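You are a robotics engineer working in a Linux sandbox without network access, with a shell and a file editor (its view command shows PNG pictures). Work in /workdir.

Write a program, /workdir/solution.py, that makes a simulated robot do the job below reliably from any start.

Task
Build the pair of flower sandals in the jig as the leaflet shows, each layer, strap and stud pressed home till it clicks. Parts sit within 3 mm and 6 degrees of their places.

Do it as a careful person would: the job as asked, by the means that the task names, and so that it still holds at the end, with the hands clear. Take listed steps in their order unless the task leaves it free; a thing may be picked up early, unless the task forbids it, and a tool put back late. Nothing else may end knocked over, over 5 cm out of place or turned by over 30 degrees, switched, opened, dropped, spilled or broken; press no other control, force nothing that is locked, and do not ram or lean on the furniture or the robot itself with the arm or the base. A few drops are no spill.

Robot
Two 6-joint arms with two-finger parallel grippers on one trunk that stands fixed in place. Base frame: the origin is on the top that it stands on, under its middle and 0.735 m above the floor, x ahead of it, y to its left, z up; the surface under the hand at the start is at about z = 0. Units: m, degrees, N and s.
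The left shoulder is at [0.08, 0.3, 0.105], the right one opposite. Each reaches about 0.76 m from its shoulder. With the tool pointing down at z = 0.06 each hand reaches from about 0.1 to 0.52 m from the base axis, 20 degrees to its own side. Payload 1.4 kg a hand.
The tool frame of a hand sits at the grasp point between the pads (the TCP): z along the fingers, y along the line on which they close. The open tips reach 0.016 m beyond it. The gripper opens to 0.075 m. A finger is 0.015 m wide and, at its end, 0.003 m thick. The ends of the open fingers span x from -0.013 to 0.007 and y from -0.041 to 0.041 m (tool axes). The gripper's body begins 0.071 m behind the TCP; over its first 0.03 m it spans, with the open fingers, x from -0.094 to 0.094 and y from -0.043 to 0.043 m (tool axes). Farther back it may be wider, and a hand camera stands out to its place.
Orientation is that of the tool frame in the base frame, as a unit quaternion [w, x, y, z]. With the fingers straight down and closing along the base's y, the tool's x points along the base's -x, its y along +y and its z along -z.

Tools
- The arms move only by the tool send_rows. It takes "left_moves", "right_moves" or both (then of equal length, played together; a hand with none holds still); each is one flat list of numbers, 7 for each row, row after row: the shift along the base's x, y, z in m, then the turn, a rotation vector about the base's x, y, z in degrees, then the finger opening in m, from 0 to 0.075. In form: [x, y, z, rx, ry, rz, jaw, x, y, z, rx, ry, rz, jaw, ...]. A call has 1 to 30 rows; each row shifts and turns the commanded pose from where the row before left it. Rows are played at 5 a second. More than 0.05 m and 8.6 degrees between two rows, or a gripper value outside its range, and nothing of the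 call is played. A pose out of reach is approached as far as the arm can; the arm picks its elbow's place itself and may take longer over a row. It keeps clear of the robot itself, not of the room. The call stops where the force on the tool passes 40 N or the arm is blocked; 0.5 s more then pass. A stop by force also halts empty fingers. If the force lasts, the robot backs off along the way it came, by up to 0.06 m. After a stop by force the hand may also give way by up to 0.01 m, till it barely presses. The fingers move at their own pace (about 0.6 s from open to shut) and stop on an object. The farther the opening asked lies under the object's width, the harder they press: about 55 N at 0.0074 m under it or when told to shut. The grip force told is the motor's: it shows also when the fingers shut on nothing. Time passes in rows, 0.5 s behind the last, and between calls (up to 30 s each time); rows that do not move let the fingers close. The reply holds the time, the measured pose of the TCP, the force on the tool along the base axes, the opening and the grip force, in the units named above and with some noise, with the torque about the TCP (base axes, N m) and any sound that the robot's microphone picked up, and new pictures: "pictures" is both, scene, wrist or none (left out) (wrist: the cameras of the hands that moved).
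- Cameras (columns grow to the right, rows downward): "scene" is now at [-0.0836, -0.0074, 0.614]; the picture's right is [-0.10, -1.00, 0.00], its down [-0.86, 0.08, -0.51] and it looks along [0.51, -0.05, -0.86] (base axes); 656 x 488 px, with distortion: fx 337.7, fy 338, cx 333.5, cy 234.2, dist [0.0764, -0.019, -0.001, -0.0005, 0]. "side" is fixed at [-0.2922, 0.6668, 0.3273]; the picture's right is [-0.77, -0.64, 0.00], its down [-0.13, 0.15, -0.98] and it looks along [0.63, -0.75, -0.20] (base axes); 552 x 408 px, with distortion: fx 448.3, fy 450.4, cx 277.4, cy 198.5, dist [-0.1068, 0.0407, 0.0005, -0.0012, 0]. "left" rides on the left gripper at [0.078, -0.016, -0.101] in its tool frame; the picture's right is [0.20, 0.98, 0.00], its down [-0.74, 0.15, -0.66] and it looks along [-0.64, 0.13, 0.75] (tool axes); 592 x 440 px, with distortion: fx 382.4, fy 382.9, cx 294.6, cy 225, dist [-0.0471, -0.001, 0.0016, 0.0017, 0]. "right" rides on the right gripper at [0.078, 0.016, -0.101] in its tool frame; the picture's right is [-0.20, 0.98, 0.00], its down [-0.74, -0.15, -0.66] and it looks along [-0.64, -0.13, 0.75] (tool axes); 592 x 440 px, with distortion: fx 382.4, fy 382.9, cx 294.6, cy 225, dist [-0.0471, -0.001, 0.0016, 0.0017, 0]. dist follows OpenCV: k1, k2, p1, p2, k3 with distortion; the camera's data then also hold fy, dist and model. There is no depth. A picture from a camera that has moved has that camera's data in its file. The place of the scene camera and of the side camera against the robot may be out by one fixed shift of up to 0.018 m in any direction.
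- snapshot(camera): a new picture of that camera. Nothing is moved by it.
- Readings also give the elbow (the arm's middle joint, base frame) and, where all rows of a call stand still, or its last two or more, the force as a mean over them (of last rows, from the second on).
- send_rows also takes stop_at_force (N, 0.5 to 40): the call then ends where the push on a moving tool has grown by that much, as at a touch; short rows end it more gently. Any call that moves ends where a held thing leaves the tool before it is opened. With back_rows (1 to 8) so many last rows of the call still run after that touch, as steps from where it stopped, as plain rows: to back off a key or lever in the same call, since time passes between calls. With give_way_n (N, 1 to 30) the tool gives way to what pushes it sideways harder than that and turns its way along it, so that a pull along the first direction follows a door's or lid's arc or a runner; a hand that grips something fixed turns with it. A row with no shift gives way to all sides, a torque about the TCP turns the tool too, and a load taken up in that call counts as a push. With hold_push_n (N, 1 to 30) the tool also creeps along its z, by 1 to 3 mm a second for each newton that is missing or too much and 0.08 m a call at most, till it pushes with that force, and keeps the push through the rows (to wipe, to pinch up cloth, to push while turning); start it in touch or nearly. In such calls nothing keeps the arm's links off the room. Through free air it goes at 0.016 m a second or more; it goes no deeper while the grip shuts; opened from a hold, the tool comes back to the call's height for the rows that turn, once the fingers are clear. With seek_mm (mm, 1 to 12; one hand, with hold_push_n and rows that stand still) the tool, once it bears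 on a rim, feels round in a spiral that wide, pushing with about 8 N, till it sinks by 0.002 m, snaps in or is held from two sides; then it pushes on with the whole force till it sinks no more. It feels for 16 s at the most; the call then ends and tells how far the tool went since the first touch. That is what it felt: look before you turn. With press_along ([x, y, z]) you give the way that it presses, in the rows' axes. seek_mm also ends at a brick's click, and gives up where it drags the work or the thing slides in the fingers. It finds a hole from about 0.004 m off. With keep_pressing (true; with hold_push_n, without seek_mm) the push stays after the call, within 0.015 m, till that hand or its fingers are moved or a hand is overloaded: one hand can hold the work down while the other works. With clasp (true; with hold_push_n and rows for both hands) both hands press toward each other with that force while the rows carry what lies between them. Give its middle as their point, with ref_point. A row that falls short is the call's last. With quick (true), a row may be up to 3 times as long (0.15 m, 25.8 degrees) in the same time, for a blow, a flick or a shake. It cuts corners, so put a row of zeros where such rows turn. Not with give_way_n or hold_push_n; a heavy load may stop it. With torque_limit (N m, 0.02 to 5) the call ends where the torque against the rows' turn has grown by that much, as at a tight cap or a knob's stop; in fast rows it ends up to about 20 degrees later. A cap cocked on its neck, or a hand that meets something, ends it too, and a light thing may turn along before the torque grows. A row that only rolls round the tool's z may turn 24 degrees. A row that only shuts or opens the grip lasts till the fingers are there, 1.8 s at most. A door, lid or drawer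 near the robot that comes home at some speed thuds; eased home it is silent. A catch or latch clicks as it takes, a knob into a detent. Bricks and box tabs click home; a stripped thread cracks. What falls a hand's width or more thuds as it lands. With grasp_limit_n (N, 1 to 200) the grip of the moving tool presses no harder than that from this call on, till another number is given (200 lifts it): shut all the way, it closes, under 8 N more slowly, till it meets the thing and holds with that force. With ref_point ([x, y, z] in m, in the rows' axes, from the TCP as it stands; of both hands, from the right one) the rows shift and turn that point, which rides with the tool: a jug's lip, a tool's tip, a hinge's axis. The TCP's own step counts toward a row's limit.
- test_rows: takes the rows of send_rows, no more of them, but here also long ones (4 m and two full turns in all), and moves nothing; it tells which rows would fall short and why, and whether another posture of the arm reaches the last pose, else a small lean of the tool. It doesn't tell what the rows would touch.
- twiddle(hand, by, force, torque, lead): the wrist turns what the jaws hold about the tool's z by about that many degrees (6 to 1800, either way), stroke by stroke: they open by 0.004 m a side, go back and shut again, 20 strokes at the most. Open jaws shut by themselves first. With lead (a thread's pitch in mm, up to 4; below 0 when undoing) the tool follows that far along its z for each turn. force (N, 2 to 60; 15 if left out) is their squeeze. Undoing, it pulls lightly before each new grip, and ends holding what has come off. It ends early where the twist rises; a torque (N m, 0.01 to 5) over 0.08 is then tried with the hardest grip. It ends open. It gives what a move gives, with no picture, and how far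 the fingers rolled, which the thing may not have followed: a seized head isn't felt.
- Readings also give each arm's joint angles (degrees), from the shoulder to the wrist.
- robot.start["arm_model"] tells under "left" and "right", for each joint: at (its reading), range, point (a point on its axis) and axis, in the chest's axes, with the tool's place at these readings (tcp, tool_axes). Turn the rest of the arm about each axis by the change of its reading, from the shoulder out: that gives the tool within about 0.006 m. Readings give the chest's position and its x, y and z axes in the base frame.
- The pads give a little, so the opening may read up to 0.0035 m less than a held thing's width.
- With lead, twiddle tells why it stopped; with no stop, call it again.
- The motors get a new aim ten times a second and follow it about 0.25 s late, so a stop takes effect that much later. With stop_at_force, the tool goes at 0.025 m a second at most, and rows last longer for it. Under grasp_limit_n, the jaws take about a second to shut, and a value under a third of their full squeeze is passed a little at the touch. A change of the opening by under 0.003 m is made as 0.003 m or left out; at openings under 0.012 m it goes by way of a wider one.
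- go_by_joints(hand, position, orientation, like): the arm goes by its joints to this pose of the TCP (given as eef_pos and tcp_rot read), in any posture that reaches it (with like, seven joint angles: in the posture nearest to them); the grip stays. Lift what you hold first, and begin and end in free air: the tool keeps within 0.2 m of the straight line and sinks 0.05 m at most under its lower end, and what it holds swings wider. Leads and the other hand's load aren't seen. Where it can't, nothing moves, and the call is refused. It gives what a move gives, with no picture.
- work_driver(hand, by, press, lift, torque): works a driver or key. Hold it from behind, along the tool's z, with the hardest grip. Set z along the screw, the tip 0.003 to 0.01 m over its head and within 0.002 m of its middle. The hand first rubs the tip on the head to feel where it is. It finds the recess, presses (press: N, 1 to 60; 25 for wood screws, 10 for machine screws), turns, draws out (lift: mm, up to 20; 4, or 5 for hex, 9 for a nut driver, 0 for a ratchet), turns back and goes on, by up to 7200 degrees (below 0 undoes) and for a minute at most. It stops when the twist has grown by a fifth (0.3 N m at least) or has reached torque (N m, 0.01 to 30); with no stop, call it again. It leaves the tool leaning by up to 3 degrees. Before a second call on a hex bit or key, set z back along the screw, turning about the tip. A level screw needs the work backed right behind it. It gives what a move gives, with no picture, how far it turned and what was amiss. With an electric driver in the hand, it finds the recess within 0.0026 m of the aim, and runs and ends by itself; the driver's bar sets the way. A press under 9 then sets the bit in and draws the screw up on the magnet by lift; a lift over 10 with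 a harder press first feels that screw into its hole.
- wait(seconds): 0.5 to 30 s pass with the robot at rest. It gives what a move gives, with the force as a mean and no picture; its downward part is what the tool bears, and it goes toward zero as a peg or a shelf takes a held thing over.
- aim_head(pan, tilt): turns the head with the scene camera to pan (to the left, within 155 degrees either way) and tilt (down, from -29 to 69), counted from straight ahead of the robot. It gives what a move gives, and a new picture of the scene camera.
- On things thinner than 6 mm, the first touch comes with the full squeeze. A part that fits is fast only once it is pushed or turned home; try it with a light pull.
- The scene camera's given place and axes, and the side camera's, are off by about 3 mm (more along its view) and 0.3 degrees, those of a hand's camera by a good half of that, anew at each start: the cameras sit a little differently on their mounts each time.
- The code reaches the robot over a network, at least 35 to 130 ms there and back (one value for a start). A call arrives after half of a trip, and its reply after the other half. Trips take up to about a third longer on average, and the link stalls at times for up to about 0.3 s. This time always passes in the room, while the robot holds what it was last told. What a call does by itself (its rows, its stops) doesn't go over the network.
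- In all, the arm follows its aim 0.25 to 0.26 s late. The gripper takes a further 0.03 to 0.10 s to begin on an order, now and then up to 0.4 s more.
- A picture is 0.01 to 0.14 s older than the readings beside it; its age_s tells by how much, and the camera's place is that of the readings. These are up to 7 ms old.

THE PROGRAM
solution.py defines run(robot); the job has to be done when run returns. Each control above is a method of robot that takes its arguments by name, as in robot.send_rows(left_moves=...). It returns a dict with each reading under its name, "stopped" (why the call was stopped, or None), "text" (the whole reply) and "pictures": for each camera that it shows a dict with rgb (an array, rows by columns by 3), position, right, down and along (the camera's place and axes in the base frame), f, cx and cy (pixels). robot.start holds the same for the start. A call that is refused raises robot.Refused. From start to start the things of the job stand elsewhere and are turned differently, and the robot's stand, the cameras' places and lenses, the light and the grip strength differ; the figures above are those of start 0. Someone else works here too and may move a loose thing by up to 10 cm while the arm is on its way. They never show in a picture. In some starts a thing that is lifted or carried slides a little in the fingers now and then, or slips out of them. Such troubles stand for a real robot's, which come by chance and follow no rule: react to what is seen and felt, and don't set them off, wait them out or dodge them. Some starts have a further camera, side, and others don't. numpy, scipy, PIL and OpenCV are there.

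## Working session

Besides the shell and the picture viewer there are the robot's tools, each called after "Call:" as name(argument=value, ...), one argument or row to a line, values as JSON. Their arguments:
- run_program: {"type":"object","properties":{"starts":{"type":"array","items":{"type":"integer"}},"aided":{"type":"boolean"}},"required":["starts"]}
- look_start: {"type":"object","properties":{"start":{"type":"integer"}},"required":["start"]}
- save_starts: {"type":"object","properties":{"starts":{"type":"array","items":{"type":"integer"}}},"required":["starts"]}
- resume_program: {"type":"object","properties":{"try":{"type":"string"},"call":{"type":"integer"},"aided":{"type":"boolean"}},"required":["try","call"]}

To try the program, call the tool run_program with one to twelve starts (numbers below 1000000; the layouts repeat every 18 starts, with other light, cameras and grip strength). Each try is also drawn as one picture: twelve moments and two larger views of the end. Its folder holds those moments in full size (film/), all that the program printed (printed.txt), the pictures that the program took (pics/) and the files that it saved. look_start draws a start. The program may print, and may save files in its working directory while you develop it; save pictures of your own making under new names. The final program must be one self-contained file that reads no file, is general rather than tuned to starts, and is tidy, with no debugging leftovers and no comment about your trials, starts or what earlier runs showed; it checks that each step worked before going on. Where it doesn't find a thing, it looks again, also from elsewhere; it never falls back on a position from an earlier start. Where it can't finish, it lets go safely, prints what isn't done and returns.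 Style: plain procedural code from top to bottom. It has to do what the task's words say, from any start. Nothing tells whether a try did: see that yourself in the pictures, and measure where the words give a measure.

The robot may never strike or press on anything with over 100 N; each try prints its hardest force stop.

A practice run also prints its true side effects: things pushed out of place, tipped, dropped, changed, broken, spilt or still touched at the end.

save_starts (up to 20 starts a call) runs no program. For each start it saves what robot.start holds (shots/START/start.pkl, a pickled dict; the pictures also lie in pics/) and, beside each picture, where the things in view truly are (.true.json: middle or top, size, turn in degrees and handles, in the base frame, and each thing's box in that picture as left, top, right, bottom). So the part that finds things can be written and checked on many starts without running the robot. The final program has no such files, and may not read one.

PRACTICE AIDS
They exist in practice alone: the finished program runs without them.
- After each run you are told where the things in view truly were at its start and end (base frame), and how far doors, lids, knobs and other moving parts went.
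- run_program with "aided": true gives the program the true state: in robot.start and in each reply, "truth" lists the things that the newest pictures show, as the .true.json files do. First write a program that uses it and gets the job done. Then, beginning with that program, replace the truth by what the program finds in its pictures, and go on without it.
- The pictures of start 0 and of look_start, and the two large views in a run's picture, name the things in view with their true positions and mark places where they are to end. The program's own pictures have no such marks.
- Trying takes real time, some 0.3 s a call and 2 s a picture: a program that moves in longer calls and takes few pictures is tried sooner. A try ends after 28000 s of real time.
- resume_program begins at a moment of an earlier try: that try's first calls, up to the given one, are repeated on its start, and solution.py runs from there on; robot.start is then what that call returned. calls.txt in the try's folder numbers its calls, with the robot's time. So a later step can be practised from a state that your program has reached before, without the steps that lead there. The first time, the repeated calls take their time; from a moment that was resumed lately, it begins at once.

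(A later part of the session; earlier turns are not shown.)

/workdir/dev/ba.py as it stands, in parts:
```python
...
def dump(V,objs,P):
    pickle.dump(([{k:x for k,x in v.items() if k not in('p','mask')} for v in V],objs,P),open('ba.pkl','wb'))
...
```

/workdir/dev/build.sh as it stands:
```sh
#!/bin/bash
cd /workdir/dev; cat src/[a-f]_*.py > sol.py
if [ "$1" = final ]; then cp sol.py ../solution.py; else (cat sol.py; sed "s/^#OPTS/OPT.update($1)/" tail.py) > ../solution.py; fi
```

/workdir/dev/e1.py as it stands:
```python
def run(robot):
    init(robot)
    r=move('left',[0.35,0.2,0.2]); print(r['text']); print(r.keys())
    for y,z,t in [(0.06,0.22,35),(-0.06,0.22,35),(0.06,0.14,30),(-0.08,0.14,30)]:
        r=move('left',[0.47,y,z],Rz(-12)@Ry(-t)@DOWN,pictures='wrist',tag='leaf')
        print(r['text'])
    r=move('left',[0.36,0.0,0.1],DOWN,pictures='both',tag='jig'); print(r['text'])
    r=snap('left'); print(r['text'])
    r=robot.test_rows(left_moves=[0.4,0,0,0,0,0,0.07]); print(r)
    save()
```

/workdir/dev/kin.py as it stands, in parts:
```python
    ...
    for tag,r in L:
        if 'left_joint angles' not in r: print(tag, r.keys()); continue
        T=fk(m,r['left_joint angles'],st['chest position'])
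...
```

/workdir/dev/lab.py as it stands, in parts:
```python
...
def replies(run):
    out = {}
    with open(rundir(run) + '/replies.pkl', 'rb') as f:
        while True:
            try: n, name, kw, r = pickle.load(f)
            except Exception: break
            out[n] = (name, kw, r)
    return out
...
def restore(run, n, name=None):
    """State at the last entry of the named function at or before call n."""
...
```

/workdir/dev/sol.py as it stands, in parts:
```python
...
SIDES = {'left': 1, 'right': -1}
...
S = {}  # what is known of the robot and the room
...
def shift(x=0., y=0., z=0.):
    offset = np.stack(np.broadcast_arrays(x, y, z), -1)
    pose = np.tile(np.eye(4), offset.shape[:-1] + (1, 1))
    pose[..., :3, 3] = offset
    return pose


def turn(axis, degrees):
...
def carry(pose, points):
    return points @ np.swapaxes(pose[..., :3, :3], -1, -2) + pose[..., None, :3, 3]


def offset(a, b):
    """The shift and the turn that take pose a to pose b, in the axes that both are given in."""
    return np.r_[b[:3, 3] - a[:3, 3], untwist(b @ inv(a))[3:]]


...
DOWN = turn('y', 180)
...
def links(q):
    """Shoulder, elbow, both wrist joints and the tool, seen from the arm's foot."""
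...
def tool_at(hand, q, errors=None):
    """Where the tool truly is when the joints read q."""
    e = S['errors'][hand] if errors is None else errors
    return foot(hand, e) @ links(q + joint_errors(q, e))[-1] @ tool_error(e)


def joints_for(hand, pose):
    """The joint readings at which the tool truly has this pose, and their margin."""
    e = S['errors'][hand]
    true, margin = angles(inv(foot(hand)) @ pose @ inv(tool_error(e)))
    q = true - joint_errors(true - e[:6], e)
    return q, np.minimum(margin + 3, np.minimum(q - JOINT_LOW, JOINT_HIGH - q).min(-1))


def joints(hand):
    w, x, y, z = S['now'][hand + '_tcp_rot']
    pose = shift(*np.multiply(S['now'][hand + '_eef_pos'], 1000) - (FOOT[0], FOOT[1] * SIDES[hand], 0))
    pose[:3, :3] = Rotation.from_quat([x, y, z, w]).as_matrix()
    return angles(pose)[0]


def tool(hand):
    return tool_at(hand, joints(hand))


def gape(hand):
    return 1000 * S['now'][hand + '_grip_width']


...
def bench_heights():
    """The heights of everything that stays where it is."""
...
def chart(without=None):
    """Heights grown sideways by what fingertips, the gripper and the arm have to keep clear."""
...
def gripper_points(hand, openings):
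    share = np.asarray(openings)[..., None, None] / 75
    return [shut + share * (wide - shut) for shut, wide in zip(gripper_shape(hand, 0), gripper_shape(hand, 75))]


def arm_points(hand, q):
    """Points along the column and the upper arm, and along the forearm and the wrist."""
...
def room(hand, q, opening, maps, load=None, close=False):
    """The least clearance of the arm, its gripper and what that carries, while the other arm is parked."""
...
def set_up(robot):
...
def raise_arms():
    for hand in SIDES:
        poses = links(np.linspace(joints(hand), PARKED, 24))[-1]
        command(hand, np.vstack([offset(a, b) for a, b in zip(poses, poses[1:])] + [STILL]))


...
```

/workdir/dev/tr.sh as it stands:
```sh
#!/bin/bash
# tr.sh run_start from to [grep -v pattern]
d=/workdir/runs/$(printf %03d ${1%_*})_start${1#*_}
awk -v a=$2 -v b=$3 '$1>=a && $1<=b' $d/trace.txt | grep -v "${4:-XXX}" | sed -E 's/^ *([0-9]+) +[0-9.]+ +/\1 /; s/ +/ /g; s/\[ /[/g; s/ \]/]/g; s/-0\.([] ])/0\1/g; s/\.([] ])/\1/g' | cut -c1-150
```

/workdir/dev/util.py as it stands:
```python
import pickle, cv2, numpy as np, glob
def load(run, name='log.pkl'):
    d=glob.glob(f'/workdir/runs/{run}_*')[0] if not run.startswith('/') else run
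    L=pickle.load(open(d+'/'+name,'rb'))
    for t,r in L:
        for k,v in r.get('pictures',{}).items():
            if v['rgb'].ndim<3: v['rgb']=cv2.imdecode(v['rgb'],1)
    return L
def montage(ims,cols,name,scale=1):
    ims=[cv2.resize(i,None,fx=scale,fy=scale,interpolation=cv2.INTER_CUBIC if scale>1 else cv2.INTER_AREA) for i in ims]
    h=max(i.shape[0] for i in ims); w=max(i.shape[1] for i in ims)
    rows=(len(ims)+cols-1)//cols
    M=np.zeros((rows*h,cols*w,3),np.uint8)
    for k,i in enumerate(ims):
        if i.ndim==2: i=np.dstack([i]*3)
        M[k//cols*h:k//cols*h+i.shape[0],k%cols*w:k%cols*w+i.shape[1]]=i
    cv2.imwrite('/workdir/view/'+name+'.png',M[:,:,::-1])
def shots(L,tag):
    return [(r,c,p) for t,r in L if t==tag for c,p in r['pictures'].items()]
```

Call:
run_program(
  starts=[35,36,37,38,39,40],
)

```text
start 35: the program ran to its end; ended at 1300 s after 791 calls; force stops 0; side effects: none; picture: runs/024_start35/film.png
truly, at the start (base frame, m): left tread sole middle [0.198, 0.109, 0.007], turned 26.0 degrees; heel cushion middle [0.494, -0.048, 0.007], turned 137.0 degrees; strap flower middle [0.391, 0.252, 0.003], turned 20.0 degrees; right tread sole middle [0.233, -0.199, 0.007], turned -168.0 degrees; heel cushion middle [0.41, -0.192, 0.007], turned -32.0 degrees; strap flower middle [0.451, 0.01, 0.003], turned -96.0 degrees; left midsole middle [0.468, 0.155, 0.009], turned -96.0 degrees; left footbed middle [0.231, 0.256, 0.016], turned -18.0 degrees; left toe strap middle [0.584, 0.235, 0.011], turned -21.0 degrees; left instep strap middle [0.512, 0.278, 0.011], turned -98.0 degrees; flower stud middle [0.34, -0.175, 0.006], turned -36.0 degrees; right midsole middle [0.432, -0.264, 0.009],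 turned -1.0 degrees; right footbed middle [0.256, -0.349, 0.016], turned 10.0 degrees; right toe strap middle [0.466, -0.353, 0.011], turned -45.0 degrees; right instep strap middle [0.617, -0.299, 0.011], turned 138.0 degrees; flower stud middle [0.56, -0.341, 0.006], turned 169.0 degrees
truly, at the end (base frame, m): left tread sole middle [0.305, 0.007, 0.021], turned 1.0 degrees; heel cushion middle [0.257, -0.087, 0.036], turned -28.0 degrees; strap flower middle [0.333, 0.007, 0.075], turned -72.0 degrees; right tread sole middle [0.304, -0.086, 0.021], turned -1.0 degrees; heel cushion middle [0.257, 0.007, 0.036], turned 119.0 degrees; strap flower middle [0.332, -0.087, 0.075], turned -144.0 degrees; left midsole middle [0.305, 0.007, 0.031], turned 1.0 degrees; left footbed middle [0.305, 0.007, 0.039], turned 1.0 degrees; left toe strap middle [0.333, 0.007, 0.06], turned 1.0 degrees; left instep strap middle [0.289, 0.009, 0.059], turned 2.0 degrees; flower stud middle [0.332, -0.087, 0.084], turned 82.0 degrees; right midsole middle [0.304, -0.086, 0.031], turned -1.0 degrees; right footbed middle [0.304, -0.086, 0.039], turned 0.0 degrees; right toe strap middle [0.332, -0.087, 0.06], turned 0.0 degrees; right instep strap middle [0.289, -0.089, 0.059], turned 0.0 degrees; flower stud middle [0.333, 0.007, 0.084], turned -133.0 degrees
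Both sandals are built.

start 36: the program ran to its end; ended at 1260 s after 758 calls; force stops 0; side effects: none; picture: runs/024_start36/film.png
truly, at the start (base frame, m): left tread sole middle [0.18, 0.13, 0.007], turned -180.0 degrees; heel cushion middle [0.146, -0.003, 0.007], turned -145.0 degrees; strap flower middle [0.577, 0.236, 0.003], turned 67.0 degrees; right tread sole middle [0.204, -0.21, 0.007], turned -7.0 degrees; heel cushion middle [0.357, 0.096, 0.007], turned 61.0 degrees; strap flower middle [0.405, 0.212, 0.003], turned 99.0 degrees; left midsole middle [0.465, 0.13, 0.009], turned 0.0 degrees; left footbed middle [0.235, 0.268, 0.016], turned -19.0 degrees; left toe strap middle [0.373, 0.307, 0.011], turned 91.0 degrees; left instep strap middle [0.518, 0.215, 0.011], turned -86.0 degrees; flower stud middle [0.45, 0.035, 0.006], turned -87.0 degrees; right midsole middle [0.43, -0.213, 0.009], turned 5.0 degrees; right footbed middle [0.234, -0.342, 0.016], turned -11.0 degrees; right toe strap middle [0.468, -0.413, 0.011], turned 120.0 degrees; right instep strap middle [0.426, -0.317, 0.011], turned 80.0 degrees; flower stud middle [0.435, -0.089, 0.006], turned 95.0 degrees
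truly, at the end (base frame, m): left tread sole middle [0.306, 0.006, 0.021], turned -1.0 degrees; heel cushion middle [0.257, -0.086, 0.036], turned -144.0 degrees; strap flower middle [0.333, -0.084, 0.075], turned 146.0 degrees; right tread sole middle [0.305, -0.085, 0.021], turned 1.0 degrees; heel cushion middle [0.259, 0.007, 0.036], turned 36.0 degrees; strap flower middle [0.333, 0.006, 0.075], turned -144.0 degrees; left midsole middle [0.306, 0.006, 0.031], turned -1.0 degrees; left footbed middle [0.306, 0.006, 0.039], turned -1.0 degrees; left toe strap middle [0.334, 0.006, 0.06], turned -1.0 degrees; left instep strap middle [0.291, 0.009, 0.059], turned -2.0 degrees; flower stud middle [0.334, 0.006, 0.084], turned -101.0 degrees; right midsole middle [0.305, -0.085, 0.031], turned 1.0 degrees; right footbed middle [0.305, -0.085, 0.039], turned 1.0 degrees; right toe strap middle [0.333, -0.085, 0.06], turned 1.0 degrees; right instep strap middle [0.29, -0.088, 0.059], turned 0.0 degrees; flower stud middle [0.333, -0.085, 0.084], turned -86.0 degrees
the right tread is not where it was
the left footbed needs another grasp
something is in the way of the left toe strap
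the right flower slipped out of the fingers
Both sandals are built.

start 37: the program ran to its end; ended at 1321 s after 812 calls; force stops 0; side effects: none; picture: runs/024_start37/film.png
truly, at the start (base frame, m): left tread sole middle [0.292, 0.129, 0.007], turned 169.0 degrees; heel cushion middle [0.603, 0.197, 0.007], turned 155.0 degrees; strap flower middle [0.415, -0.045, 0.003], turned -160.0 degrees; right tread sole middle [0.246, -0.194, 0.007], turned -9.0 degrees; heel cushion middle [0.48, 0.009, 0.007], turned 61.0 degrees; strap flower middle [0.404, -0.392, 0.003], turned -122.0 degrees; left midsole middle [0.465, 0.13, 0.009], turned 0.0 degrees; left footbed middle [0.291, 0.269, 0.016], turned -11.0 degrees; left toe strap middle [0.612, 0.259, 0.011], turned -17.0 degrees; left instep strap middle [0.46, 0.293, 0.011], turned -91.0 degrees; flower stud middle [0.162, -0.03, 0.006], turned 35.0 degrees; right midsole middle [0.423, -0.22, 0.009], turned -7.0 degrees; right footbed middle [0.21, -0.327, 0.016], turned 15.0 degrees; right toe strap middle [0.472, -0.43, 0.011], turned 19.0 degrees; right instep strap middle [0.465, -0.117, 0.011], turned -5.0 degrees; flower stud middle [0.505, 0.215, 0.006], turned -41.0 degrees
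truly, at the end (base frame, m): left tread sole middle [0.306, 0.005, 0.021], turned 0.0 degrees; heel cushion middle [0.258, 0.005, 0.036], turned 164.0 degrees; strap flower middle [0.332, -0.084, 0.075], turned -143.0 degrees; right tread sole middle [0.305, -0.085, 0.021], turned 0.0 degrees; heel cushion middle [0.257, -0.085, 0.036], turned -23.0 degrees; strap flower middle [0.333, 0.004, 0.075], turned -1.0 degrees; left midsole middle [0.306, 0.005, 0.031], turned 0.0 degrees; left footbed middle [0.306, 0.005, 0.039], turned -1.0 degrees; left toe strap middle [0.333, 0.004, 0.06], turned -1.0 degrees; left instep strap middle [0.29, 0.007, 0.059], turned -1.0 degrees; flower stud middle [0.333, -0.084, 0.084], turned -173.0 degrees; right midsole middle [0.305, -0.085, 0.031], turned 1.0 degrees; right footbed middle [0.305, -0.085, 0.039], turned 1.0 degrees; right toe strap middle [0.333, -0.084, 0.06], turned 1.0 degrees; right instep strap middle [0.29, -0.087, 0.059], turned 2.0 degrees; flower stud middle [0.333, 0.004, 0.084], turned -147.0 degrees
the left cushion needs another grasp
Both sandals are built.

start 38: the program ran to its end; ended at 1344 s after 851 calls; force stops 0; side effects: none; picture: runs/024_start38/film.png
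truly, at the start (base frame, m): left tread sole middle [0.292, -0.177, 0.007], turned 163.0 degrees; heel cushion middle [0.181, -0.289, 0.007], turned 167.0 degrees; strap flower middle [0.459, -0.645, 0.003], turned 169.0 degrees; right tread sole middle [0.146, -0.495, 0.007], turned -24.0 degrees; heel cushion middle [0.581, -0.592, 0.007], turned 34.0 degrees; strap flower middle [0.496, -0.263, 0.003], turned -177.0 degrees; left midsole middle [0.465, -0.17, 0.009], turned 0.0 degrees; left footbed middle [0.245, -0.035, 0.016], turned -18.0 degrees; left toe strap middle [0.432, -0.062, 0.011], turned 76.0 degrees; left instep strap middle [0.491, -0.325, 0.011], turned -73.0 degrees; flower stud middle [0.311, -0.527, 0.006], turned -158.0 degrees; right midsole middle [0.461, -0.507, 0.009], turned 3.0 degrees; right footbed middle [0.269, -0.62, 0.016], turned -3.0 degrees; right toe strap middle [0.407, -0.707, 0.011], turned 179.0 degrees; right instep strap middle [0.326, -0.729, 0.011], turned -172.0 degrees; flower stud middle [0.556, -0.049, 0.006], turned 75.0 degrees
truly, at the end (base frame, m): left tread sole middle [0.304, -0.293, 0.021], turned 1.0 degrees; heel cushion middle [0.256, -0.294, 0.036], turned 168.0 degrees; strap flower middle [0.333, -0.385, 0.075], turned 146.0 degrees; right tread sole middle [0.305, -0.385, 0.021], turned 0.0 degrees; heel cushion middle [0.256, -0.387, 0.036], turned 6.0 degrees; strap flower middle [0.332, -0.292, 0.075], turned 74.0 degrees; left midsole middle [0.304, -0.293, 0.031], turned 1.0 degrees; left footbed middle [0.304, -0.293, 0.039], turned 1.0 degrees; left toe strap middle [0.332, -0.293, 0.06], turned 1.0 degrees; left instep strap middle [0.289, -0.291, 0.059], turned 1.0 degrees;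 flower stud middle [0.333, -0.385, 0.084], turned -68.0 degrees; right midsole middle [0.305, -0.385, 0.031], turned 1.0 degrees; right footbed middle [0.305, -0.385, 0.039], turned 1.0 degrees; right toe strap middle [0.333, -0.385, 0.06], turned 2.0 degrees; right instep strap middle [0.29, -0.388, 0.059], turned 2.0 degrees; flower stud middle [0.332, -0.293, 0.084], turned 151.0 degrees
Both sandals are built.

start 39: the program ran to its end; ended at 1172 s after 681 calls; force stops 0; side effects: none; picture: runs/024_start39/film.png
truly, at the start (base frame, m): left tread sole middle [0.046, -0.156, 0.007], turned -151.0 degrees; heel cushion middle [0.483, 0.108, 0.007], turned -47.0 degrees; strap flower middle [0.447, -0.1, 0.003], turned -138.0 degrees; right tread sole middle [0.222, -0.355, 0.007], turned 6.0 degrees; heel cushion middle [0.391, -0.098, 0.007], turned 91.0 degrees; strap flower middle [0.472, -0.486, 0.003], turned 17.0 degrees; left midsole middle [0.411, -0.012, 0.009], turned 1.0 degrees; left footbed middle [0.17, -0.004, 0.016], turned -9.0 degrees; left toe strap middle [0.366, 0.112, 0.024], turned 25.0 degrees; left instep strap middle [0.205, 0.088, 0.011], turned 73.0 degrees; flower stud middle [0.377, -0.277, 0.006], turned -42.0 degrees; right midsole middle [0.412, -0.353, 0.009], turned -8.0 degrees; right footbed middle [0.23, -0.498, 0.016], turned 2.0 degrees; right toe strap middle [0.372, -0.447, 0.011], turned 109.0 degrees; flower stud middle [0.303, -0.052, 0.006], turned -110.0 degrees; cemented insole middle [0.43, 0.269, 0.014], turned -90.0 degrees
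truly, at the end (base frame, m): left tread sole middle [0.256, -0.144, 0.021], turned 0.0 degrees; heel cushion middle [0.208, -0.236, 0.036], turned -164.0 degrees; strap flower middle [0.283, -0.144, 0.075], turned -143.0 degrees; right tread sole middle [0.256, -0.235, 0.021], turned 1.0 degrees; heel cushion middle [0.208, -0.145, 0.036], turned -11.0 degrees; strap flower middle [0.283, -0.235, 0.075], turned 146.0 degrees; left midsole middle [0.256, -0.144, 0.031], turned 0.0 degrees; left footbed middle [0.256, -0.144, 0.039], turned 0.0 degrees; left toe strap middle [0.284, -0.144, 0.06], turned 0.0 degrees; left instep strap middle [0.241, -0.142, 0.059], turned 0.0 degrees; flower stud middle [0.283, -0.235, 0.084], turned 34.0 degrees; right midsole middle [0.256, -0.235, 0.031], turned 1.0 degrees; right footbed middle [0.256, -0.235, 0.039], turned 1.0 degrees; right toe strap middle [0.283, -0.235, 0.06], turned 1.0 degrees; right instep strap middle [0.24, -0.238, 0.059], turned 2.0 degrees; flower stud middle [0.284, -0.144, 0.084], turned -96.0 degrees
the right arm did not get there: stopped in row 2 (right hand): the held thing left the tool; the commanded pose is now the measured one
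Both sandals are built.

start 40: the program ran to its end; ended at 1305 s after 755 calls; force stops 0; side effects: none; picture: runs/024_start40/film.png
truly, at the start (base frame, m): left tread sole middle [0.134, -0.001, 0.007], turned -131.0 degrees; heel cushion middle [0.431, -0.163, 0.007], turned 69.0 degrees; strap flower middle [0.427, -0.237, 0.003], turned 153.0 degrees; right tread sole middle [0.222, -0.317, 0.007], turned 0.0 degrees; heel cushion middle [0.245, 0.014, 0.007], turned 44.0 degrees; strap flower middle [0.534, -0.412, 0.003], turned -133.0 degrees; left midsole middle [0.41, 0.029, 0.009], turned -5.0 degrees; left footbed middle [0.181, 0.169, 0.016], turned -15.0 degrees; left toe strap middle [0.389, 0.191, 0.011], turned -5.0 degrees; left instep strap middle [0.502, 0.142, 0.011], turned 16.0 degrees; flower stud middle [0.442, 0.131, 0.006], turned 174.0 degrees; right midsole middle [0.396, -0.31, 0.009], turned 1.0 degrees; right footbed middle [0.235, -0.41, 0.016], turned 0.0 degrees; right toe strap middle [0.317, -0.523, 0.011], turned 37.0 degrees; right instep strap middle [0.438, -0.456, 0.011], turned 15.0 degrees; flower stud middle [0.377, -0.129, 0.006], turned -134.0 degrees
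truly, at the end (base frame, m): left tread sole middle [0.255, -0.095, 0.021], turned -1.0 degrees; heel cushion middle [0.208, -0.187, 0.036], turned -67.0 degrees; strap flower middle [0.283, -0.185, 0.075], turned -143.0 degrees; right tread sole middle [0.255, -0.186, 0.021], turned 1.0 degrees; heel cushion middle [0.206, -0.094, 0.036], turned 90.0 degrees; strap flower middle [0.283, -0.096, 0.075], turned -145.0 degrees; left midsole middle [0.255, -0.095, 0.031], turned -1.0 degrees; left footbed middle [0.255, -0.095, 0.039], turned -2.0 degrees; left toe strap middle [0.283, -0.096, 0.06], turned -2.0 degrees; left instep strap middle [0.24, -0.092, 0.059], turned -3.0 degrees; flower stud middle [0.283, -0.096, 0.084], turned 113.0 degrees; right midsole middle [0.255, -0.186, 0.031], turned 0.0 degrees; right footbed middle [0.255, -0.186, 0.039], turned 0.0 degrees; right toe strap middle [0.283, -0.186, 0.06], turned 0.0 degrees; right instep strap middle [0.24, -0.188, 0.059], turned 1.0 degrees; flower stud middle [0.283, -0.186, 0.084], turned -46.0 degrees
the right footbed slipped out of the fingers
something is in the way of the left toe strap
Both sandals are built.
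```

View /workdir/runs/024_start39/film.png

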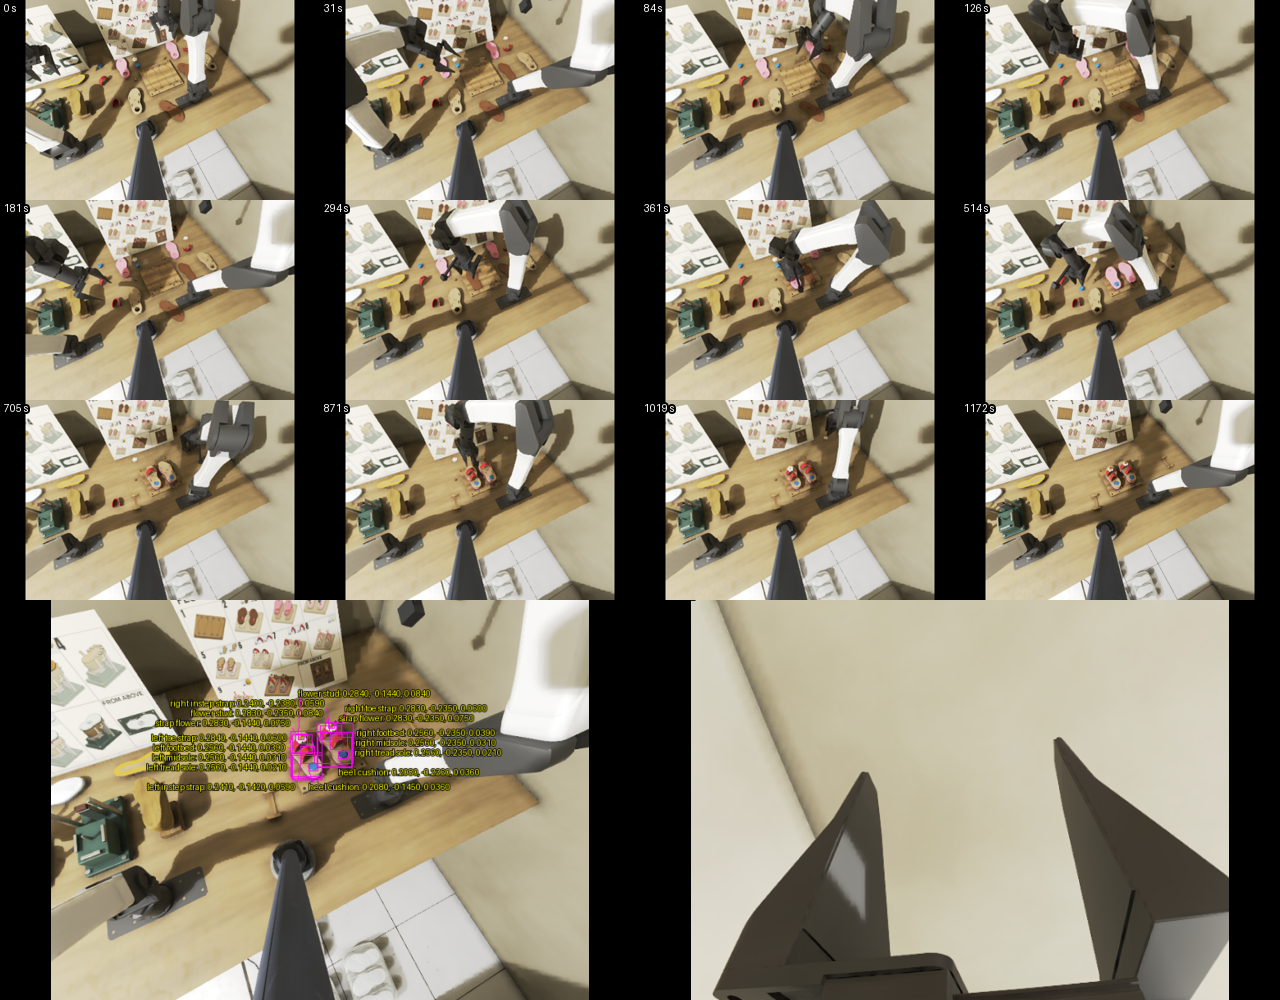

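```bash
cd /workdir/runs; ls 024_start39; head -c 600 024_start39/calls.txt; echo; grep -n -i "left the tool\|stopped" 024_start39/calls.txt | cut -c1-250 | head; echo; grep -c "" 024_start36/calls.txt; grep -n -i "stopped" 024_start36/calls.txt 024_start40/calls.txt | cut -c1-250 | head -20
```

```text
calls.txt
film
film.png
pics
printed.txt
solution.py
1 5.7 s send_rows
2 11.2 s send_rows
3 11.3 s snapshot
4 15.7 s send_rows
5 16.5 s send_rows
6 23.5 s send_rows
7 24.3 s send_rows
8 30.7 s send_rows
9 31.5 s send_rows
10 38.3 s send_rows
11 39.1 s send_rows
12 41.6 s send_rows
13 42.4 s send_rows
14 49.5 s send_rows
15 51.7 s send_rows
16 52.6 s send_rows
17 57.0 s send_rows
18 60.3 s send_rows
19 61.1 s send_rows
20 68.7 s send_rows
21 72.9 s send_rows
22 73.7 s send_rows
23 76.3 s send_rows
24 77.2 s send_rows
25 84.2 s send_rows
26 86.0 s send_rows
27 86.9 s send_rows
28 89.9 s send_rows
29 90.7 s send_rows
30 92.5 s send_rows
31 93.3 s s

758
```

```bash
cd /workdir/dev; cp ../solution.py final_024.py; ./build.sh
```

```text
(no output)
```

Call:
run_program(
  starts=[36,39,40],
  aided=true,
)

```text
start 36: the program ran to its end; ended at 1504 s after 841 calls; force stops 0; side effects: none; picture: runs/025_start36/film.png
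truly, at the start (base frame, m): left tread sole middle [0.18, 0.13, 0.007], turned -180.0 degrees; heel cushion middle [0.146, -0.003, 0.007], turned -145.0 degrees; strap flower middle [0.577, 0.236, 0.003], turned 67.0 degrees; right tread sole middle [0.204, -0.21, 0.007], turned -7.0 degrees; heel cushion middle [0.357, 0.096, 0.007], turned 61.0 degrees; strap flower middle [0.405, 0.212, 0.003], turned 99.0 degrees; left midsole middle [0.465, 0.13, 0.009], turned 0.0 degrees; left footbed middle [0.235, 0.268, 0.016], turned -19.0 degrees; left toe strap middle [0.373, 0.307, 0.011], turned 91.0 degrees; left instep strap middle [0.518, 0.215, 0.011], turned -86.0 degrees; flower stud middle [0.45, 0.035, 0.006], turned -87.0 degrees; right midsole middle [0.43, -0.213, 0.009], turned 5.0 degrees; right footbed middle [0.234, -0.342, 0.016], turned -11.0 degrees; right toe strap middle [0.468, -0.413, 0.011], turned 120.0 degrees; right instep strap middle [0.426, -0.317, 0.011], turned 80.0 degrees; flower stud middle [0.435, -0.089, 0.006], turned 95.0 degrees
truly, at the end (base frame, m): left tread sole middle [0.305, 0.007, 0.021], turned 1.0 degrees; heel cushion middle [0.257, -0.085, 0.036], turned -11.0 degrees; strap flower middle [0.333, -0.085, 0.075], turned -73.0 degrees; right tread sole middle [0.306, -0.085, 0.021], turned 0.0 degrees; heel cushion middle [0.256, 0.005, 0.036], turned -128.0 degrees; strap flower middle [0.332, 0.007, 0.075], turned 0.0 degrees; left midsole middle [0.305, 0.007, 0.031], turned 1.0 degrees; left footbed middle [0.305, 0.007, 0.039], turned 1.0 degrees; left toe strap middle [0.332, 0.007, 0.06], turned 1.0 degrees; left instep strap middle [0.289, 0.009, 0.059], turned 1.0 degrees; flower stud middle [0.332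, 0.007, 0.084], turned -71.0 degrees; right midsole middle [0.306, -0.085, 0.031], turned -1.0 degrees; right footbed middle [0.306, -0.085, 0.039], turned -1.0 degrees; right toe strap middle [0.333, -0.085, 0.06], turned -1.0 degrees; right instep strap middle [0.29, -0.087, 0.059], turned 0.0 degrees; flower stud middle [0.333, -0.085, 0.084], turned -87.0 degrees
something is in the way of the left toe strap
the left toe strap slipped out of the fingers
Both sandals are built.

start 39: the program ran to its end; ended at 320 s after 128 calls; force stops 0; side effects: none; picture: runs/025_start39/film.png
truly, at the start (base frame, m): left tread sole middle [0.046, -0.156, 0.007], turned -151.0 degrees; heel cushion middle [0.483, 0.108, 0.007], turned -47.0 degrees; strap flower middle [0.447, -0.1, 0.003], turned -138.0 degrees; right tread sole middle [0.222, -0.355, 0.007], turned 6.0 degrees; heel cushion middle [0.391, -0.098, 0.007], turned 91.0 degrees; strap flower middle [0.472, -0.486, 0.003], turned 17.0 degrees; left midsole middle [0.411, -0.012, 0.009], turned 1.0 degrees; left footbed middle [0.17, -0.004, 0.016], turned -9.0 degrees; left toe strap middle [0.366, 0.112, 0.024], turned 25.0 degrees; left instep strap middle [0.205, 0.088, 0.011], turned 73.0 degrees; flower stud middle [0.377, -0.277, 0.006], turned -42.0 degrees; right midsole middle [0.412, -0.353, 0.009], turned -8.0 degrees; right footbed middle [0.23, -0.498, 0.016], turned 2.0 degrees; right toe strap middle [0.372, -0.447, 0.011], turned 109.0 degrees; flower stud middle [0.303, -0.052, 0.006], turned -110.0 degrees; cemented insole middle [0.43, 0.269, 0.014], turned -90.0 degrees
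truly, at the end (base frame, m): left tread sole middle [0.231, 0.159, 0.007], turned 6.0 degrees; heel cushion middle [0.483, 0.108, 0.007], turned -47.0 degrees; strap flower middle [0.447, -0.1, 0.003], turned -138.0 degrees; right tread sole middle [0.222, -0.355, 0.007], turned 6.0 degrees; heel cushion middle [0.391, -0.098, 0.007], turned 91.0 degrees; strap flower middle [0.472, -0.486, 0.003], turned 17.0 degrees; left midsole middle [0.411, -0.012, 0.009], turned 1.0 degrees; left footbed middle [0.17, -0.004, 0.016], turned -9.0 degrees; left toe strap middle [0.366, 0.112, 0.024], turned 25.0 degrees; left instep strap middle [0.206, 0.087, 0.011], turned 74.0 degrees; flower stud middle [0.377, -0.277, 0.006], turned -42.0 degrees; right midsole middle [0.412, -0.353, 0.009], turned -8.0 degrees; right footbed middle [0.23, -0.498, 0.016], turned 2.0 degrees; right toe strap middle [0.372, -0.447, 0.011], turned 109.0 degrees; right instep strap middle [0.582, -0.455, 0.011], turned 111.0 degrees; flower stud middle [0.303, -0.052, 0.006], turned -110.0 degrees
the left arm did not get there: out of reach
the left arm did not get there: out of reach
the left tread needs another grasp
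the left arm did not get there: out of reach
the left arm did not get there: out of reach
the left arm did not get there: out of reach
the left arm did not get there: out of reach
the left arm did not get there: out of reach
giving up
Not done: left tread, right tread, left midsole, right midsole, left cushion, right cushion, left footbed, right footbed, left toe strap, right toe strap, left instep strap, right instep strap, left flower, right flower, left stud, right stud

start 40: the program ran to its end; ended at 1211 s after 709 calls; force stops 0; side effects: none; picture: runs/025_start40/film.png
truly, at the start (base frame, m): left tread sole middle [0.134, -0.001, 0.007], turned -131.0 degrees; heel cushion middle [0.431, -0.163, 0.007], turned 69.0 degrees; strap flower middle [0.427, -0.237, 0.003], turned 153.0 degrees; right tread sole middle [0.222, -0.317, 0.007], turned 0.0 degrees; heel cushion middle [0.245, 0.014, 0.007], turned 44.0 degrees; strap flower middle [0.534, -0.412, 0.003], turned -133.0 degrees; left midsole middle [0.41, 0.029, 0.009], turned -5.0 degrees; left footbed middle [0.181, 0.169, 0.016], turned -15.0 degrees; left toe strap middle [0.389, 0.191, 0.011], turned -5.0 degrees; left instep strap middle [0.502, 0.142, 0.011], turned 16.0 degrees; flower stud middle [0.442, 0.131, 0.006], turned 174.0 degrees; right midsole middle [0.396, -0.31, 0.009], turned 1.0 degrees; right footbed middle [0.235, -0.41, 0.016], turned 0.0 degrees; right toe strap middle [0.317, -0.523, 0.011], turned 37.0 degrees; right instep strap middle [0.438, -0.456, 0.011], turned 15.0 degrees; flower stud middle [0.377, -0.129, 0.006], turned -134.0 degrees
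truly, at the end (base frame, m): left tread sole middle [0.255, -0.094, 0.021], turned -1.0 degrees; heel cushion middle [0.206, -0.187, 0.036], turned 25.0 degrees; strap flower middle [0.282, -0.186, 0.075], turned -143.0 degrees; right tread sole middle [0.255, -0.186, 0.021], turned 0.0 degrees; heel cushion middle [0.207, -0.094, 0.036], turned -1.0 degrees; strap flower middle [0.282, -0.096, 0.075], turned -73.0 degrees; left midsole middle [0.255, -0.094, 0.031], turned -1.0 degrees; left footbed middle [0.255, -0.094, 0.039], turned -2.0 degrees; left toe strap middle [0.283, -0.095, 0.06], turned -2.0 degrees; left instep strap middle [0.24, -0.091, 0.059], turned -2.0 degrees; flower stud middle [0.283, -0.095, 0.084], turned 171.0 degrees; right midsole middle [0.255, -0.186, 0.031], turned 0.0 degrees; right footbed middle [0.255, -0.186, 0.039], turned 0.0 degrees; right toe strap middle [0.282, -0.186, 0.06], turned 0.0 degrees; right instep strap middle [0.239, -0.189, 0.059], turned 1.0 degrees; flower stud middle [0.282, -0.186, 0.084], turned -44.0 degrees
the left midsole slipped out of the fingers
the right toe strap needs another grasp
Both sandals are built.
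```

```bash
cd /workdir/dev; bash tr.sh 25_39 0 130 "fit \|LOST\|^ *[0-9]* *[0-9.]* *\(left\|right\) " | tail -75 | cut -c1-140; python - <<'E'
from lab import *
R=replies('25_39')
for n,(name,kw,r) in R.items():
    if 'out of reach' in r['text']:
        i=r['text'].find('out of reach'); print(n,r['left_joint angles'],len(kw['left_moves'])//7,repr(r['text'][max(0,i-100):i+160]))
E
```

```text
83 fingers 0 -> 46.4 34.0
84 go [0 -0.5 1.6 -0.1 0.1 0] z 49.9 F [1.2 -2.6 -0.2]
85 deliver
85 put_down [-127.5 349.1 0.8 0 0 5.9] [-127.5 349.1 0 0 0 5.9]
87 !! None None OOR
87 TROUBLE travel the left arm did not get there: out of reach
87 back_off
87 fit_part left tread
87 deliver
87 put_down [-23.2 348 0.8 0 0 7] [-23.2 348 0 0 0 7]
88 travel left [-75.9 -18.9 148.5 49.1 -29.6 93.7] 0.0s
90 go [-0.4 0.8 0.4 0 -0.4 0.5] z 26.0 F [1.5 -0.1 0.3]
94 go [-0.5 -1.3 -1 -0.2 0.7 0.1] z 18.0 F [-4.9 0.2 13]
95 fingers 65 -> 65.2 0.1
96 !! None None OOR
96 TROUBLE go the left arm did not get there: out of reach
96 back_off
98 !! stopped in row 1 (left hand): the arm was blocked (hand on the robot's body); the commanded pose is now the measured one None OOR
99 !! None None OOR
99 go [-5.8 -0.4 21.6 0.1 0.1 0] z 56.8 F [0.6 1 -0.8]
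99 fit_part left tread
99 plan left tread right grip [-21.5 3 18.4 0 -30 0] seating True 0.3s
99 pick left tread right grip [-21.5 3 18.4 0 -30 0] seating True
100 fingers 65 -> 65.0 0.1
101 travel left [0 -25 62 70 0 0] 0.1s
102 travel right [79 41.6 63.7 62.2 27.6 66.7] 0.1s
103 go [0 -0.9 0.8 -0.2 -0.2 0.2] z 52.2 F [-0.9 -2.4 -0.5]
104 located [-23.1 349.8 1.9 0.1 -0.4 6.1] truth [231 159 7] yaw 6.0 tilt 0 z [0.0, 0.014] | mine [244.4 154.8 0]
104 TROUBLE pick the left tread needs another grasp
104 back_off
106 go [-0.1 -0.1 2.7 0.3 -0.1 0] z 75.8 F [0.5 0.4 -0.4]
106 fit_part left tread
106 plan left tread left grip [-23.6 3 17 -43.5 0 174.7] seating True 0.3s
106 pick left tread left grip [-23.6 3 17 -43.5 0 174.7] seating True
107 fingers 65 -> 64.8 0.1
108 travel right [0 -25 62 70 0 0] 0.0s
109 !! None None OOR
109 TROUBLE travel the left arm did not get there: out of reach
109 back_off
111 go [-0.1 -0.4 1 -0.5 0.1 0.1] z 78.8 F [0.4 -0.3 -1.2]
111 fit_part left tread
111 plan left tread left grip [-23.6 3 17 -43.5 0 174.7] seating True 0.3s
111 pick left tread left grip [-23.6 3 17 -43.5 0 174.7] seating True
112 fingers 65 -> 65.4 0.0
113 !! None None OOR
113 TROUBLE travel the left arm did not get there: out of reach
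113 back_off
115 go [0.5 0.3 -0.3 -0.1 0 0.1] z 81.3 F [1.4 0.1 -0.7]
115 fit_part left tread
115 plan left tread left grip [-23.6 3 17 -43.5 0 174.7] seating True 0.2s
115 pick left tread left grip [-23.6 3 17 -43.5 0 174.7] seating True
116 fingers 65 -> 65.0 0.0
117 !! None None OOR
117 TROUBLE travel the left arm did not get there: out of reach
117 back_off
119 go [-0.3 -0.5 0.9 -0.3 -0.1 0] z 81.8 F [1.3 -0.6 -0.8]
119 fit_part left tread
119 plan left tread left grip [-23.6 3 17 -43.5 0 174.7] seating True 0.2s
119 pick left tread left grip [-23.6 3 17 -43.5 0 174.7] seating True
120 fingers 65 -> 65.2 0.2
121 !! None None OOR
121 TROUBLE travel the left arm did not get there: out of reach
121 back_off
123 go [0.5 0.2 1 -0.1 0 0.2] z 81.0 F [1.2 0.3 0]
123 fit_part left tread
123 plan left tread left grip [-23.6 3 17 -43.5 0 174.7] seating True 0.2s
123 pick left tread left grip [-23.6 3 17 -43.5 0 174.7] seating True
124 fingers 65 -> 65.0 0.0
125 !! None None OOR
125 TROUBLE travel the left arm did not get there: out of reach
125 back_off
127 go [-0.6 -0.3 0.1 -0.3 0 0] z 81.6 F [1.1 1.1 -1.7]
127 stand_down
128 travel left [0 -25 62 70 0 0] 0.1s
128 mem 495 cpu 57.082892591 wall 288.5188362598419
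87 [110.6, -14.0, 0.0, 143.6, 65.3, 118.0, -54.0] 20 "ngles: [110.6, -14.0, 0.0, 143.6, 65.3, 118.0, -54.0]\nleft_elbow: [0.0749, 0.341, 0.3611]\nleft hand out of reach, approached as far as the arm can: row 19 (row 19: the arm would meet the robot's body; short by 0.011 m and 3.0 degrees)\nright_eef_pos: [0.2857, -"
96 [78.8, -14.5, 0.0, 150.8, 44.2, 121.7, -89.6] 4 " angles: [78.8, -14.5, 0.0, 150.8, 44.2, 121.7, -89.6]\nleft_elbow: [0.0509, 0.345, 0.361]\nleft hand out of reach, approached as far as the arm can: row 2 (row 2: the arm would meet the robot's body; short by 0.006 m and 0.0 degrees)\nright_eef_pos: [0.2857, -0."
98 [78.8, -14.5, 0.0, 150.8, 44.2, 121.7, -89.5] 3 " angles: [78.8, -14.5, 0.0, 150.8, 44.2, 121.7, -89.5]\nleft_elbow: [0.0509, 0.345, 0.361]\nleft hand out of reach, approached as far as the arm can: row 1 (row 1: the arm would meet the robot's body; short by 0.009 m and 0.0 degrees)\nright_eef_pos: [0.2857, -0."
99 [79.2, -14.9, 0.0, 150.3, 45.2, 121.8, -89.2] 3 "ngles: [79.2, -14.9, 0.0, 150.3, 45.2, 121.8, -89.2]\nleft_elbow: [0.0509, 0.3472, 0.3602]\nleft hand out of reach, approached as far as the arm can: row 1 (row 1: the arm would meet the robot's body; short by 0.01 m and 0.0 degrees)\nright_eef_pos: [0.2857, -0.2"
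109 [76.8, -21.6, 0.0, 148.2, 51.8, 118.4, -95.3] 29 "angles: [76.8, -21.6, 0.0, 148.2, 51.8, 118.4, -95.3]\nleft_elbow: [0.042, 0.3749, 0.3498]\nleft hand out of reach, approached as far as the arm can: row 28 (row 28: the arm would meet the robot's body; short by 0.005 m and 2.0 degrees)\nright_eef_pos: [0.2843, -"
113 [77.5, -22.9, 0.0, 148.1, 53.6, 118.5, -96.2] 2 "angles: [77.5, -22.9, 0.0, 148.1, 53.6, 118.5, -96.2]\nleft_elbow: [0.042, 0.3809, 0.3481]\nleft hand out of reach, approached as far as the arm can: row 1 (row 1: the arm would meet the robot's body; short by 0.006 m and 0.0 degrees)\nright_eef_pos: [0.2843, -0."
117 [78.0, -22.5, 0.0, 147.9, 53.6, 118.6, -95.7] 2 "ngles: [78.0, -22.5, 0.0, 147.9, 53.6, 118.6, -95.7]\nleft_elbow: [0.0429, 0.3791, 0.3489]\nleft hand out of reach, approached as far as the arm can: row 1 (row 1: the arm would meet the robot's body; short by 0.007 m and 0.0 degrees)\nright_eef_pos: [0.2843, -0."
121 [77.4, -22.8, 0.0, 148.4, 53.2, 118.7, -96.7] 2 "t angles: [77.4, -22.8, 0.0, 148.4, 53.2, 118.7, -96.7]\nleft_elbow: [0.0421, 0.38, 0.348]\nleft hand out of reach, approached as far as the arm can: row 1 (row 1: the arm would meet the robot's body; short by 0.005 m and 0.0 degrees)\nright_eef_pos: [0.2843, -0."
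125 [78.2, -22.5, 0.0, 147.9, 53.8, 118.7, -95.9] 2 "angles: [78.2, -22.5, 0.0, 147.9, 53.8, 118.7, -95.9]\nleft_elbow: [0.0432, 0.379, 0.3491]\nleft hand out of reach, approached as far as the arm can: row 1 (row 1: the arm would meet the robot's body; short by 0.006 m and 0.0 degrees)\nright_eef_pos: [0.2843, -0."
```

```bash
cd /workdir/dev; cat > q35.py <<'E'
from lab import *
import glob
for d in sorted(glob.glob('/workdir/runs/*/replies.pkl')):
    run=d.split('/')[-2]; run=str(int(run[:3]))+'_'+run[9:]
    R=replies(run)
    bad=[n for n,(a,b,r) in R.items() if 'out of reach' in r['text'] or 'blocked' in (r['stopped'] or '')]
    for n in bad:
        name,kw,r=R[n]; hand='left' if 'left_moves' in kw else 'right'
        try: restore(run,n)
        except Exception as e: print(run,e); break
        S['now'].update(r); q=joints(hand); B=inv(S['base'])
        tips,body=gripper_points(hand,gape(hand)); T=tool(hand); b=carry(T,body); up,fore=arm_points(hand,q)
        D=norm(b[:,None]-up,axis=2); i,j=np.unravel_index(D.argmin(),D.shape)
        t=r['text']; k=t.find('as far as the arm can')
        print(run,n,hand,q.round(),'d',D.min().round(),body[i].round(),j,carry(B,b[i:i+1])[0].round(),'palm',carry(B,fore[-3:]).round().tolist()[:2],(r['stopped'] or '')[30:85],t[k+36:k+85] if k>0 else '')
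E
python q35.py
```

```text
16_11 [Errno 2] No such file or directory: '/workdir/runs/016_start11/states.pkl'
19_12 [Errno 2] No such file or directory: '/workdir/runs/019_start12/states.pkl'
23_30 [Errno 2] No such file or directory: '/workdir/runs/023_start30/states.pkl'
25_39 87 left [-111.  -14.  144.   65.  -28.   54.] d 85.0 [-25. -51. -65.] 1 [ 58. 194.  97.] palm [[2.0, 143.0, 181.0], [-14.0, 98.0, 168.0]]  9: the arm would meet the robot's body; short by 
25_39 96 left [-79. -14. 151.  44. -32.  89.] d 95.0 [-90. -61. -65.] 0 [ 95. 188.  40.] palm [[92.0, 134.0, 152.0], [102.0, 85.0, 151.0]]   the arm would meet the robot's body; short by 0.
25_39 98 left [-79. -15. 151.  44. -32.  90.] d 91.0 [-90. -66. -65.] 0 [ 95. 193.  40.] palm [[92.0, 134.0, 153.0], [102.0, 85.0, 152.0]] the arm was blocked (hand on the robot's body); the com  the arm would meet the robot's body; short by 0.
25_39 99 left [-79. -15. 150.  45. -32.  89.] d 90.0 [-90. -66. -65.] 0 [ 94. 192.  43.] palm [[91.0, 134.0, 155.0], [100.0, 84.0, 154.0]]   the arm would meet the robot's body; short by 0.
25_39 109 left [-77. -22. 148.  52. -28.  95.] d 85.0 [-105.  -60.  -65.] 0 [ 84. 195.  61.] palm [[96.0, 143.0, 180.0], [107.0, 95.0, 181.0]]  8: the arm would meet the robot's body; short by 
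25_39 113 left [-77. -23. 148.  54. -29.  96.] d 80.0 [-105.  -61.  -65.] 0 [ 82. 201.  66.] palm [[93.0, 146.0, 184.0], [104.0, 97.0, 184.0]]   the arm would meet the robot's body; short by 0.
25_39 117 left [-78. -22. 148.  53. -29.  96.] d 80.0 [-105.  -60.  -65.] 0 [ 81. 200.  65.] palm [[92.0, 145.0, 183.0], [102.0, 96.0, 183.0]]   the arm would meet the robot's body; short by 0.
25_39 121 left [-77. -23. 148.  53. -29.  97.] d 79.0 [-105.  -61.  -65.] 0 [ 83. 202.  64.] palm [[93.0, 146.0, 182.0], [104.0, 98.0, 183.0]]   the arm would meet the robot's body; short by 0.
25_39 125 left [-78. -22. 148.  54. -29.  96.] d 80.0 [-105.  -60.  -65.] 0 [ 81. 201.  66.] palm [[91.0, 145.0, 183.0], [102.0, 96.0, 184.0]]   the arm would meet the robot's body; short by 0.
```

```bash
cd /workdir/dev; ls ../runs/025_start39/film; python - <<'E'
from util import montage
import cv2,glob
f=sorted(glob.glob('/workdir/runs/025_start39/film/*'))
montage([cv2.imread(x)[:,:,::-1] for x in f[7:11]],2,'a',1)
E
```

```text
00_0s.png
01_11s.png
02_31s.png
03_54s.png
04_74s.png
05_95s.png
06_121s.png
07_147s.png
08_180s.png
09_241s.png
10_284s.png
11_320s.png
```

View /workdir/view/a.png

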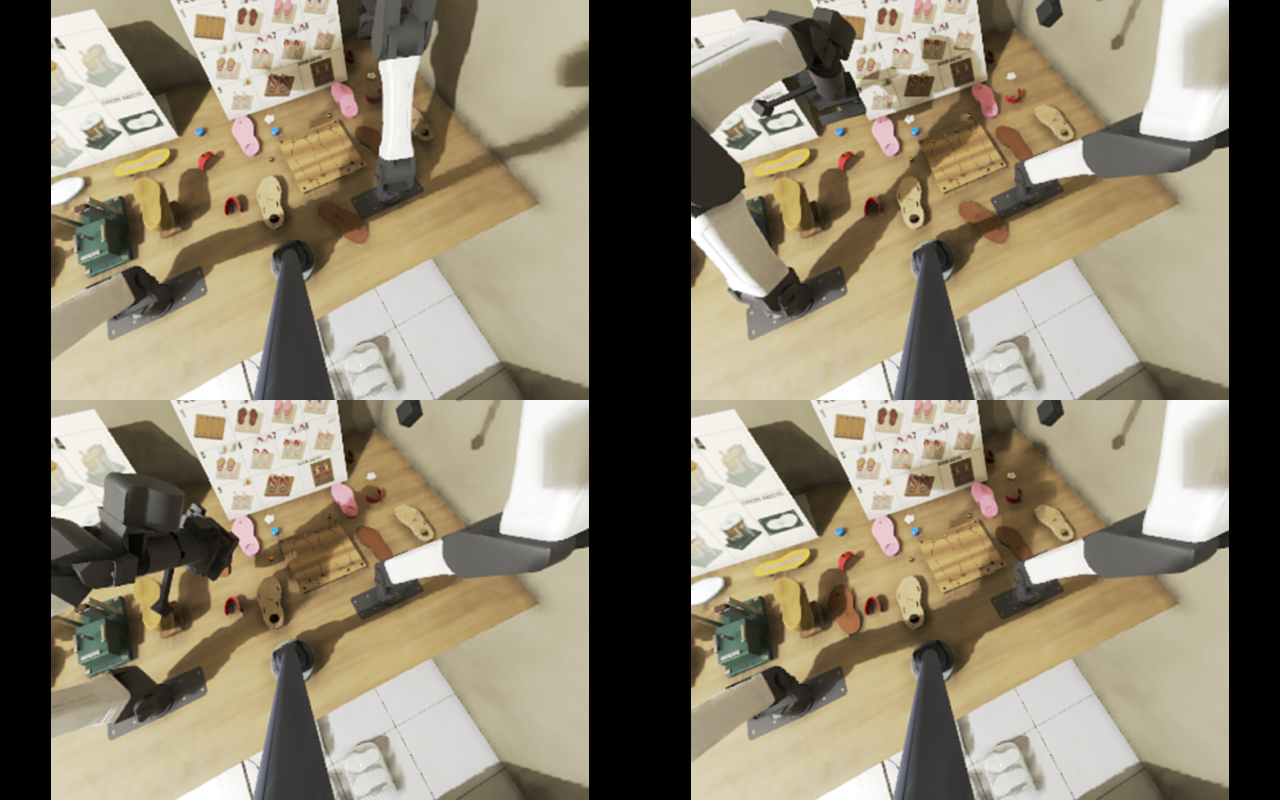

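```bash
cd /workdir/dev; cat sol.py > ../solution.py; cat >> ../solution.py <<'E'

def run(robot):
    import pickle, time
    set_up(robot); raise_arms(); S['base'] = shift(-300, 160)
    global FURNITURE, LEAFLETS
    FURNITURE, LEAFLETS = [], []
    S['bench'] = bench_heights(); S['surveyed'] = True
    rng, out, t0 = np.random.default_rng(1), [], time.time()
    for hand in SIDES:
        n = 40000
        pose = (S['base'] @ shift(rng.uniform(-40, 380, n), SIDES[hand] * rng.uniform(-250, 620, n), rng.uniform(15, 110, n)) @ turn('z', rng.uniform(0, 360, n))
                @ turn('y', rng.uniform(-55, 45, n)) @ turn('x', rng.uniform(-20, 20, n)) @ DOWN)
        q, m = joints_for(hand, pose); q = q[m > 3]
        r = room(hand, q, 75, chart(), close=True); q = q[r > -3]
        pts = carry(inv(S['base']), np.concatenate([arm_points(hand, q)[1], carry(tool_at(hand, q), gripper_points(hand, 75)[1])], 1))
        q = q[(q[:, 2] > 125) | (norm(pts[..., :2], axis=2).min(1) < 130)]
        print(hand, len(q))
        for one in q[:1100]:
            start = joints(hand)
            poses = links(np.vstack([np.linspace(start, one - (0, 20, 10, 0, 0, 0), 4), one]))[-1]
            rows = np.array([offset(a, b) for a, b in zip(poses, poses[1:])])
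            try:
                reply = robot.test_rows(**{hand + '_moves': np.c_[rows[:, :3] / 1000, rows[:, 3:], np.full(len(rows), 0.075)].ravel().tolist()})
            except robot.Refused as e:
                reply = dict(text='refused ' + str(e))
            out.append((hand, one, reply['text']))
            if len(out) < 3: print(reply)
            if time.time() - t0 > 1500: break
    pickle.dump(out, open('tests.pkl', 'wb'))
    print(len(out), time.time() - t0)
E
```

```text
(no output)
```

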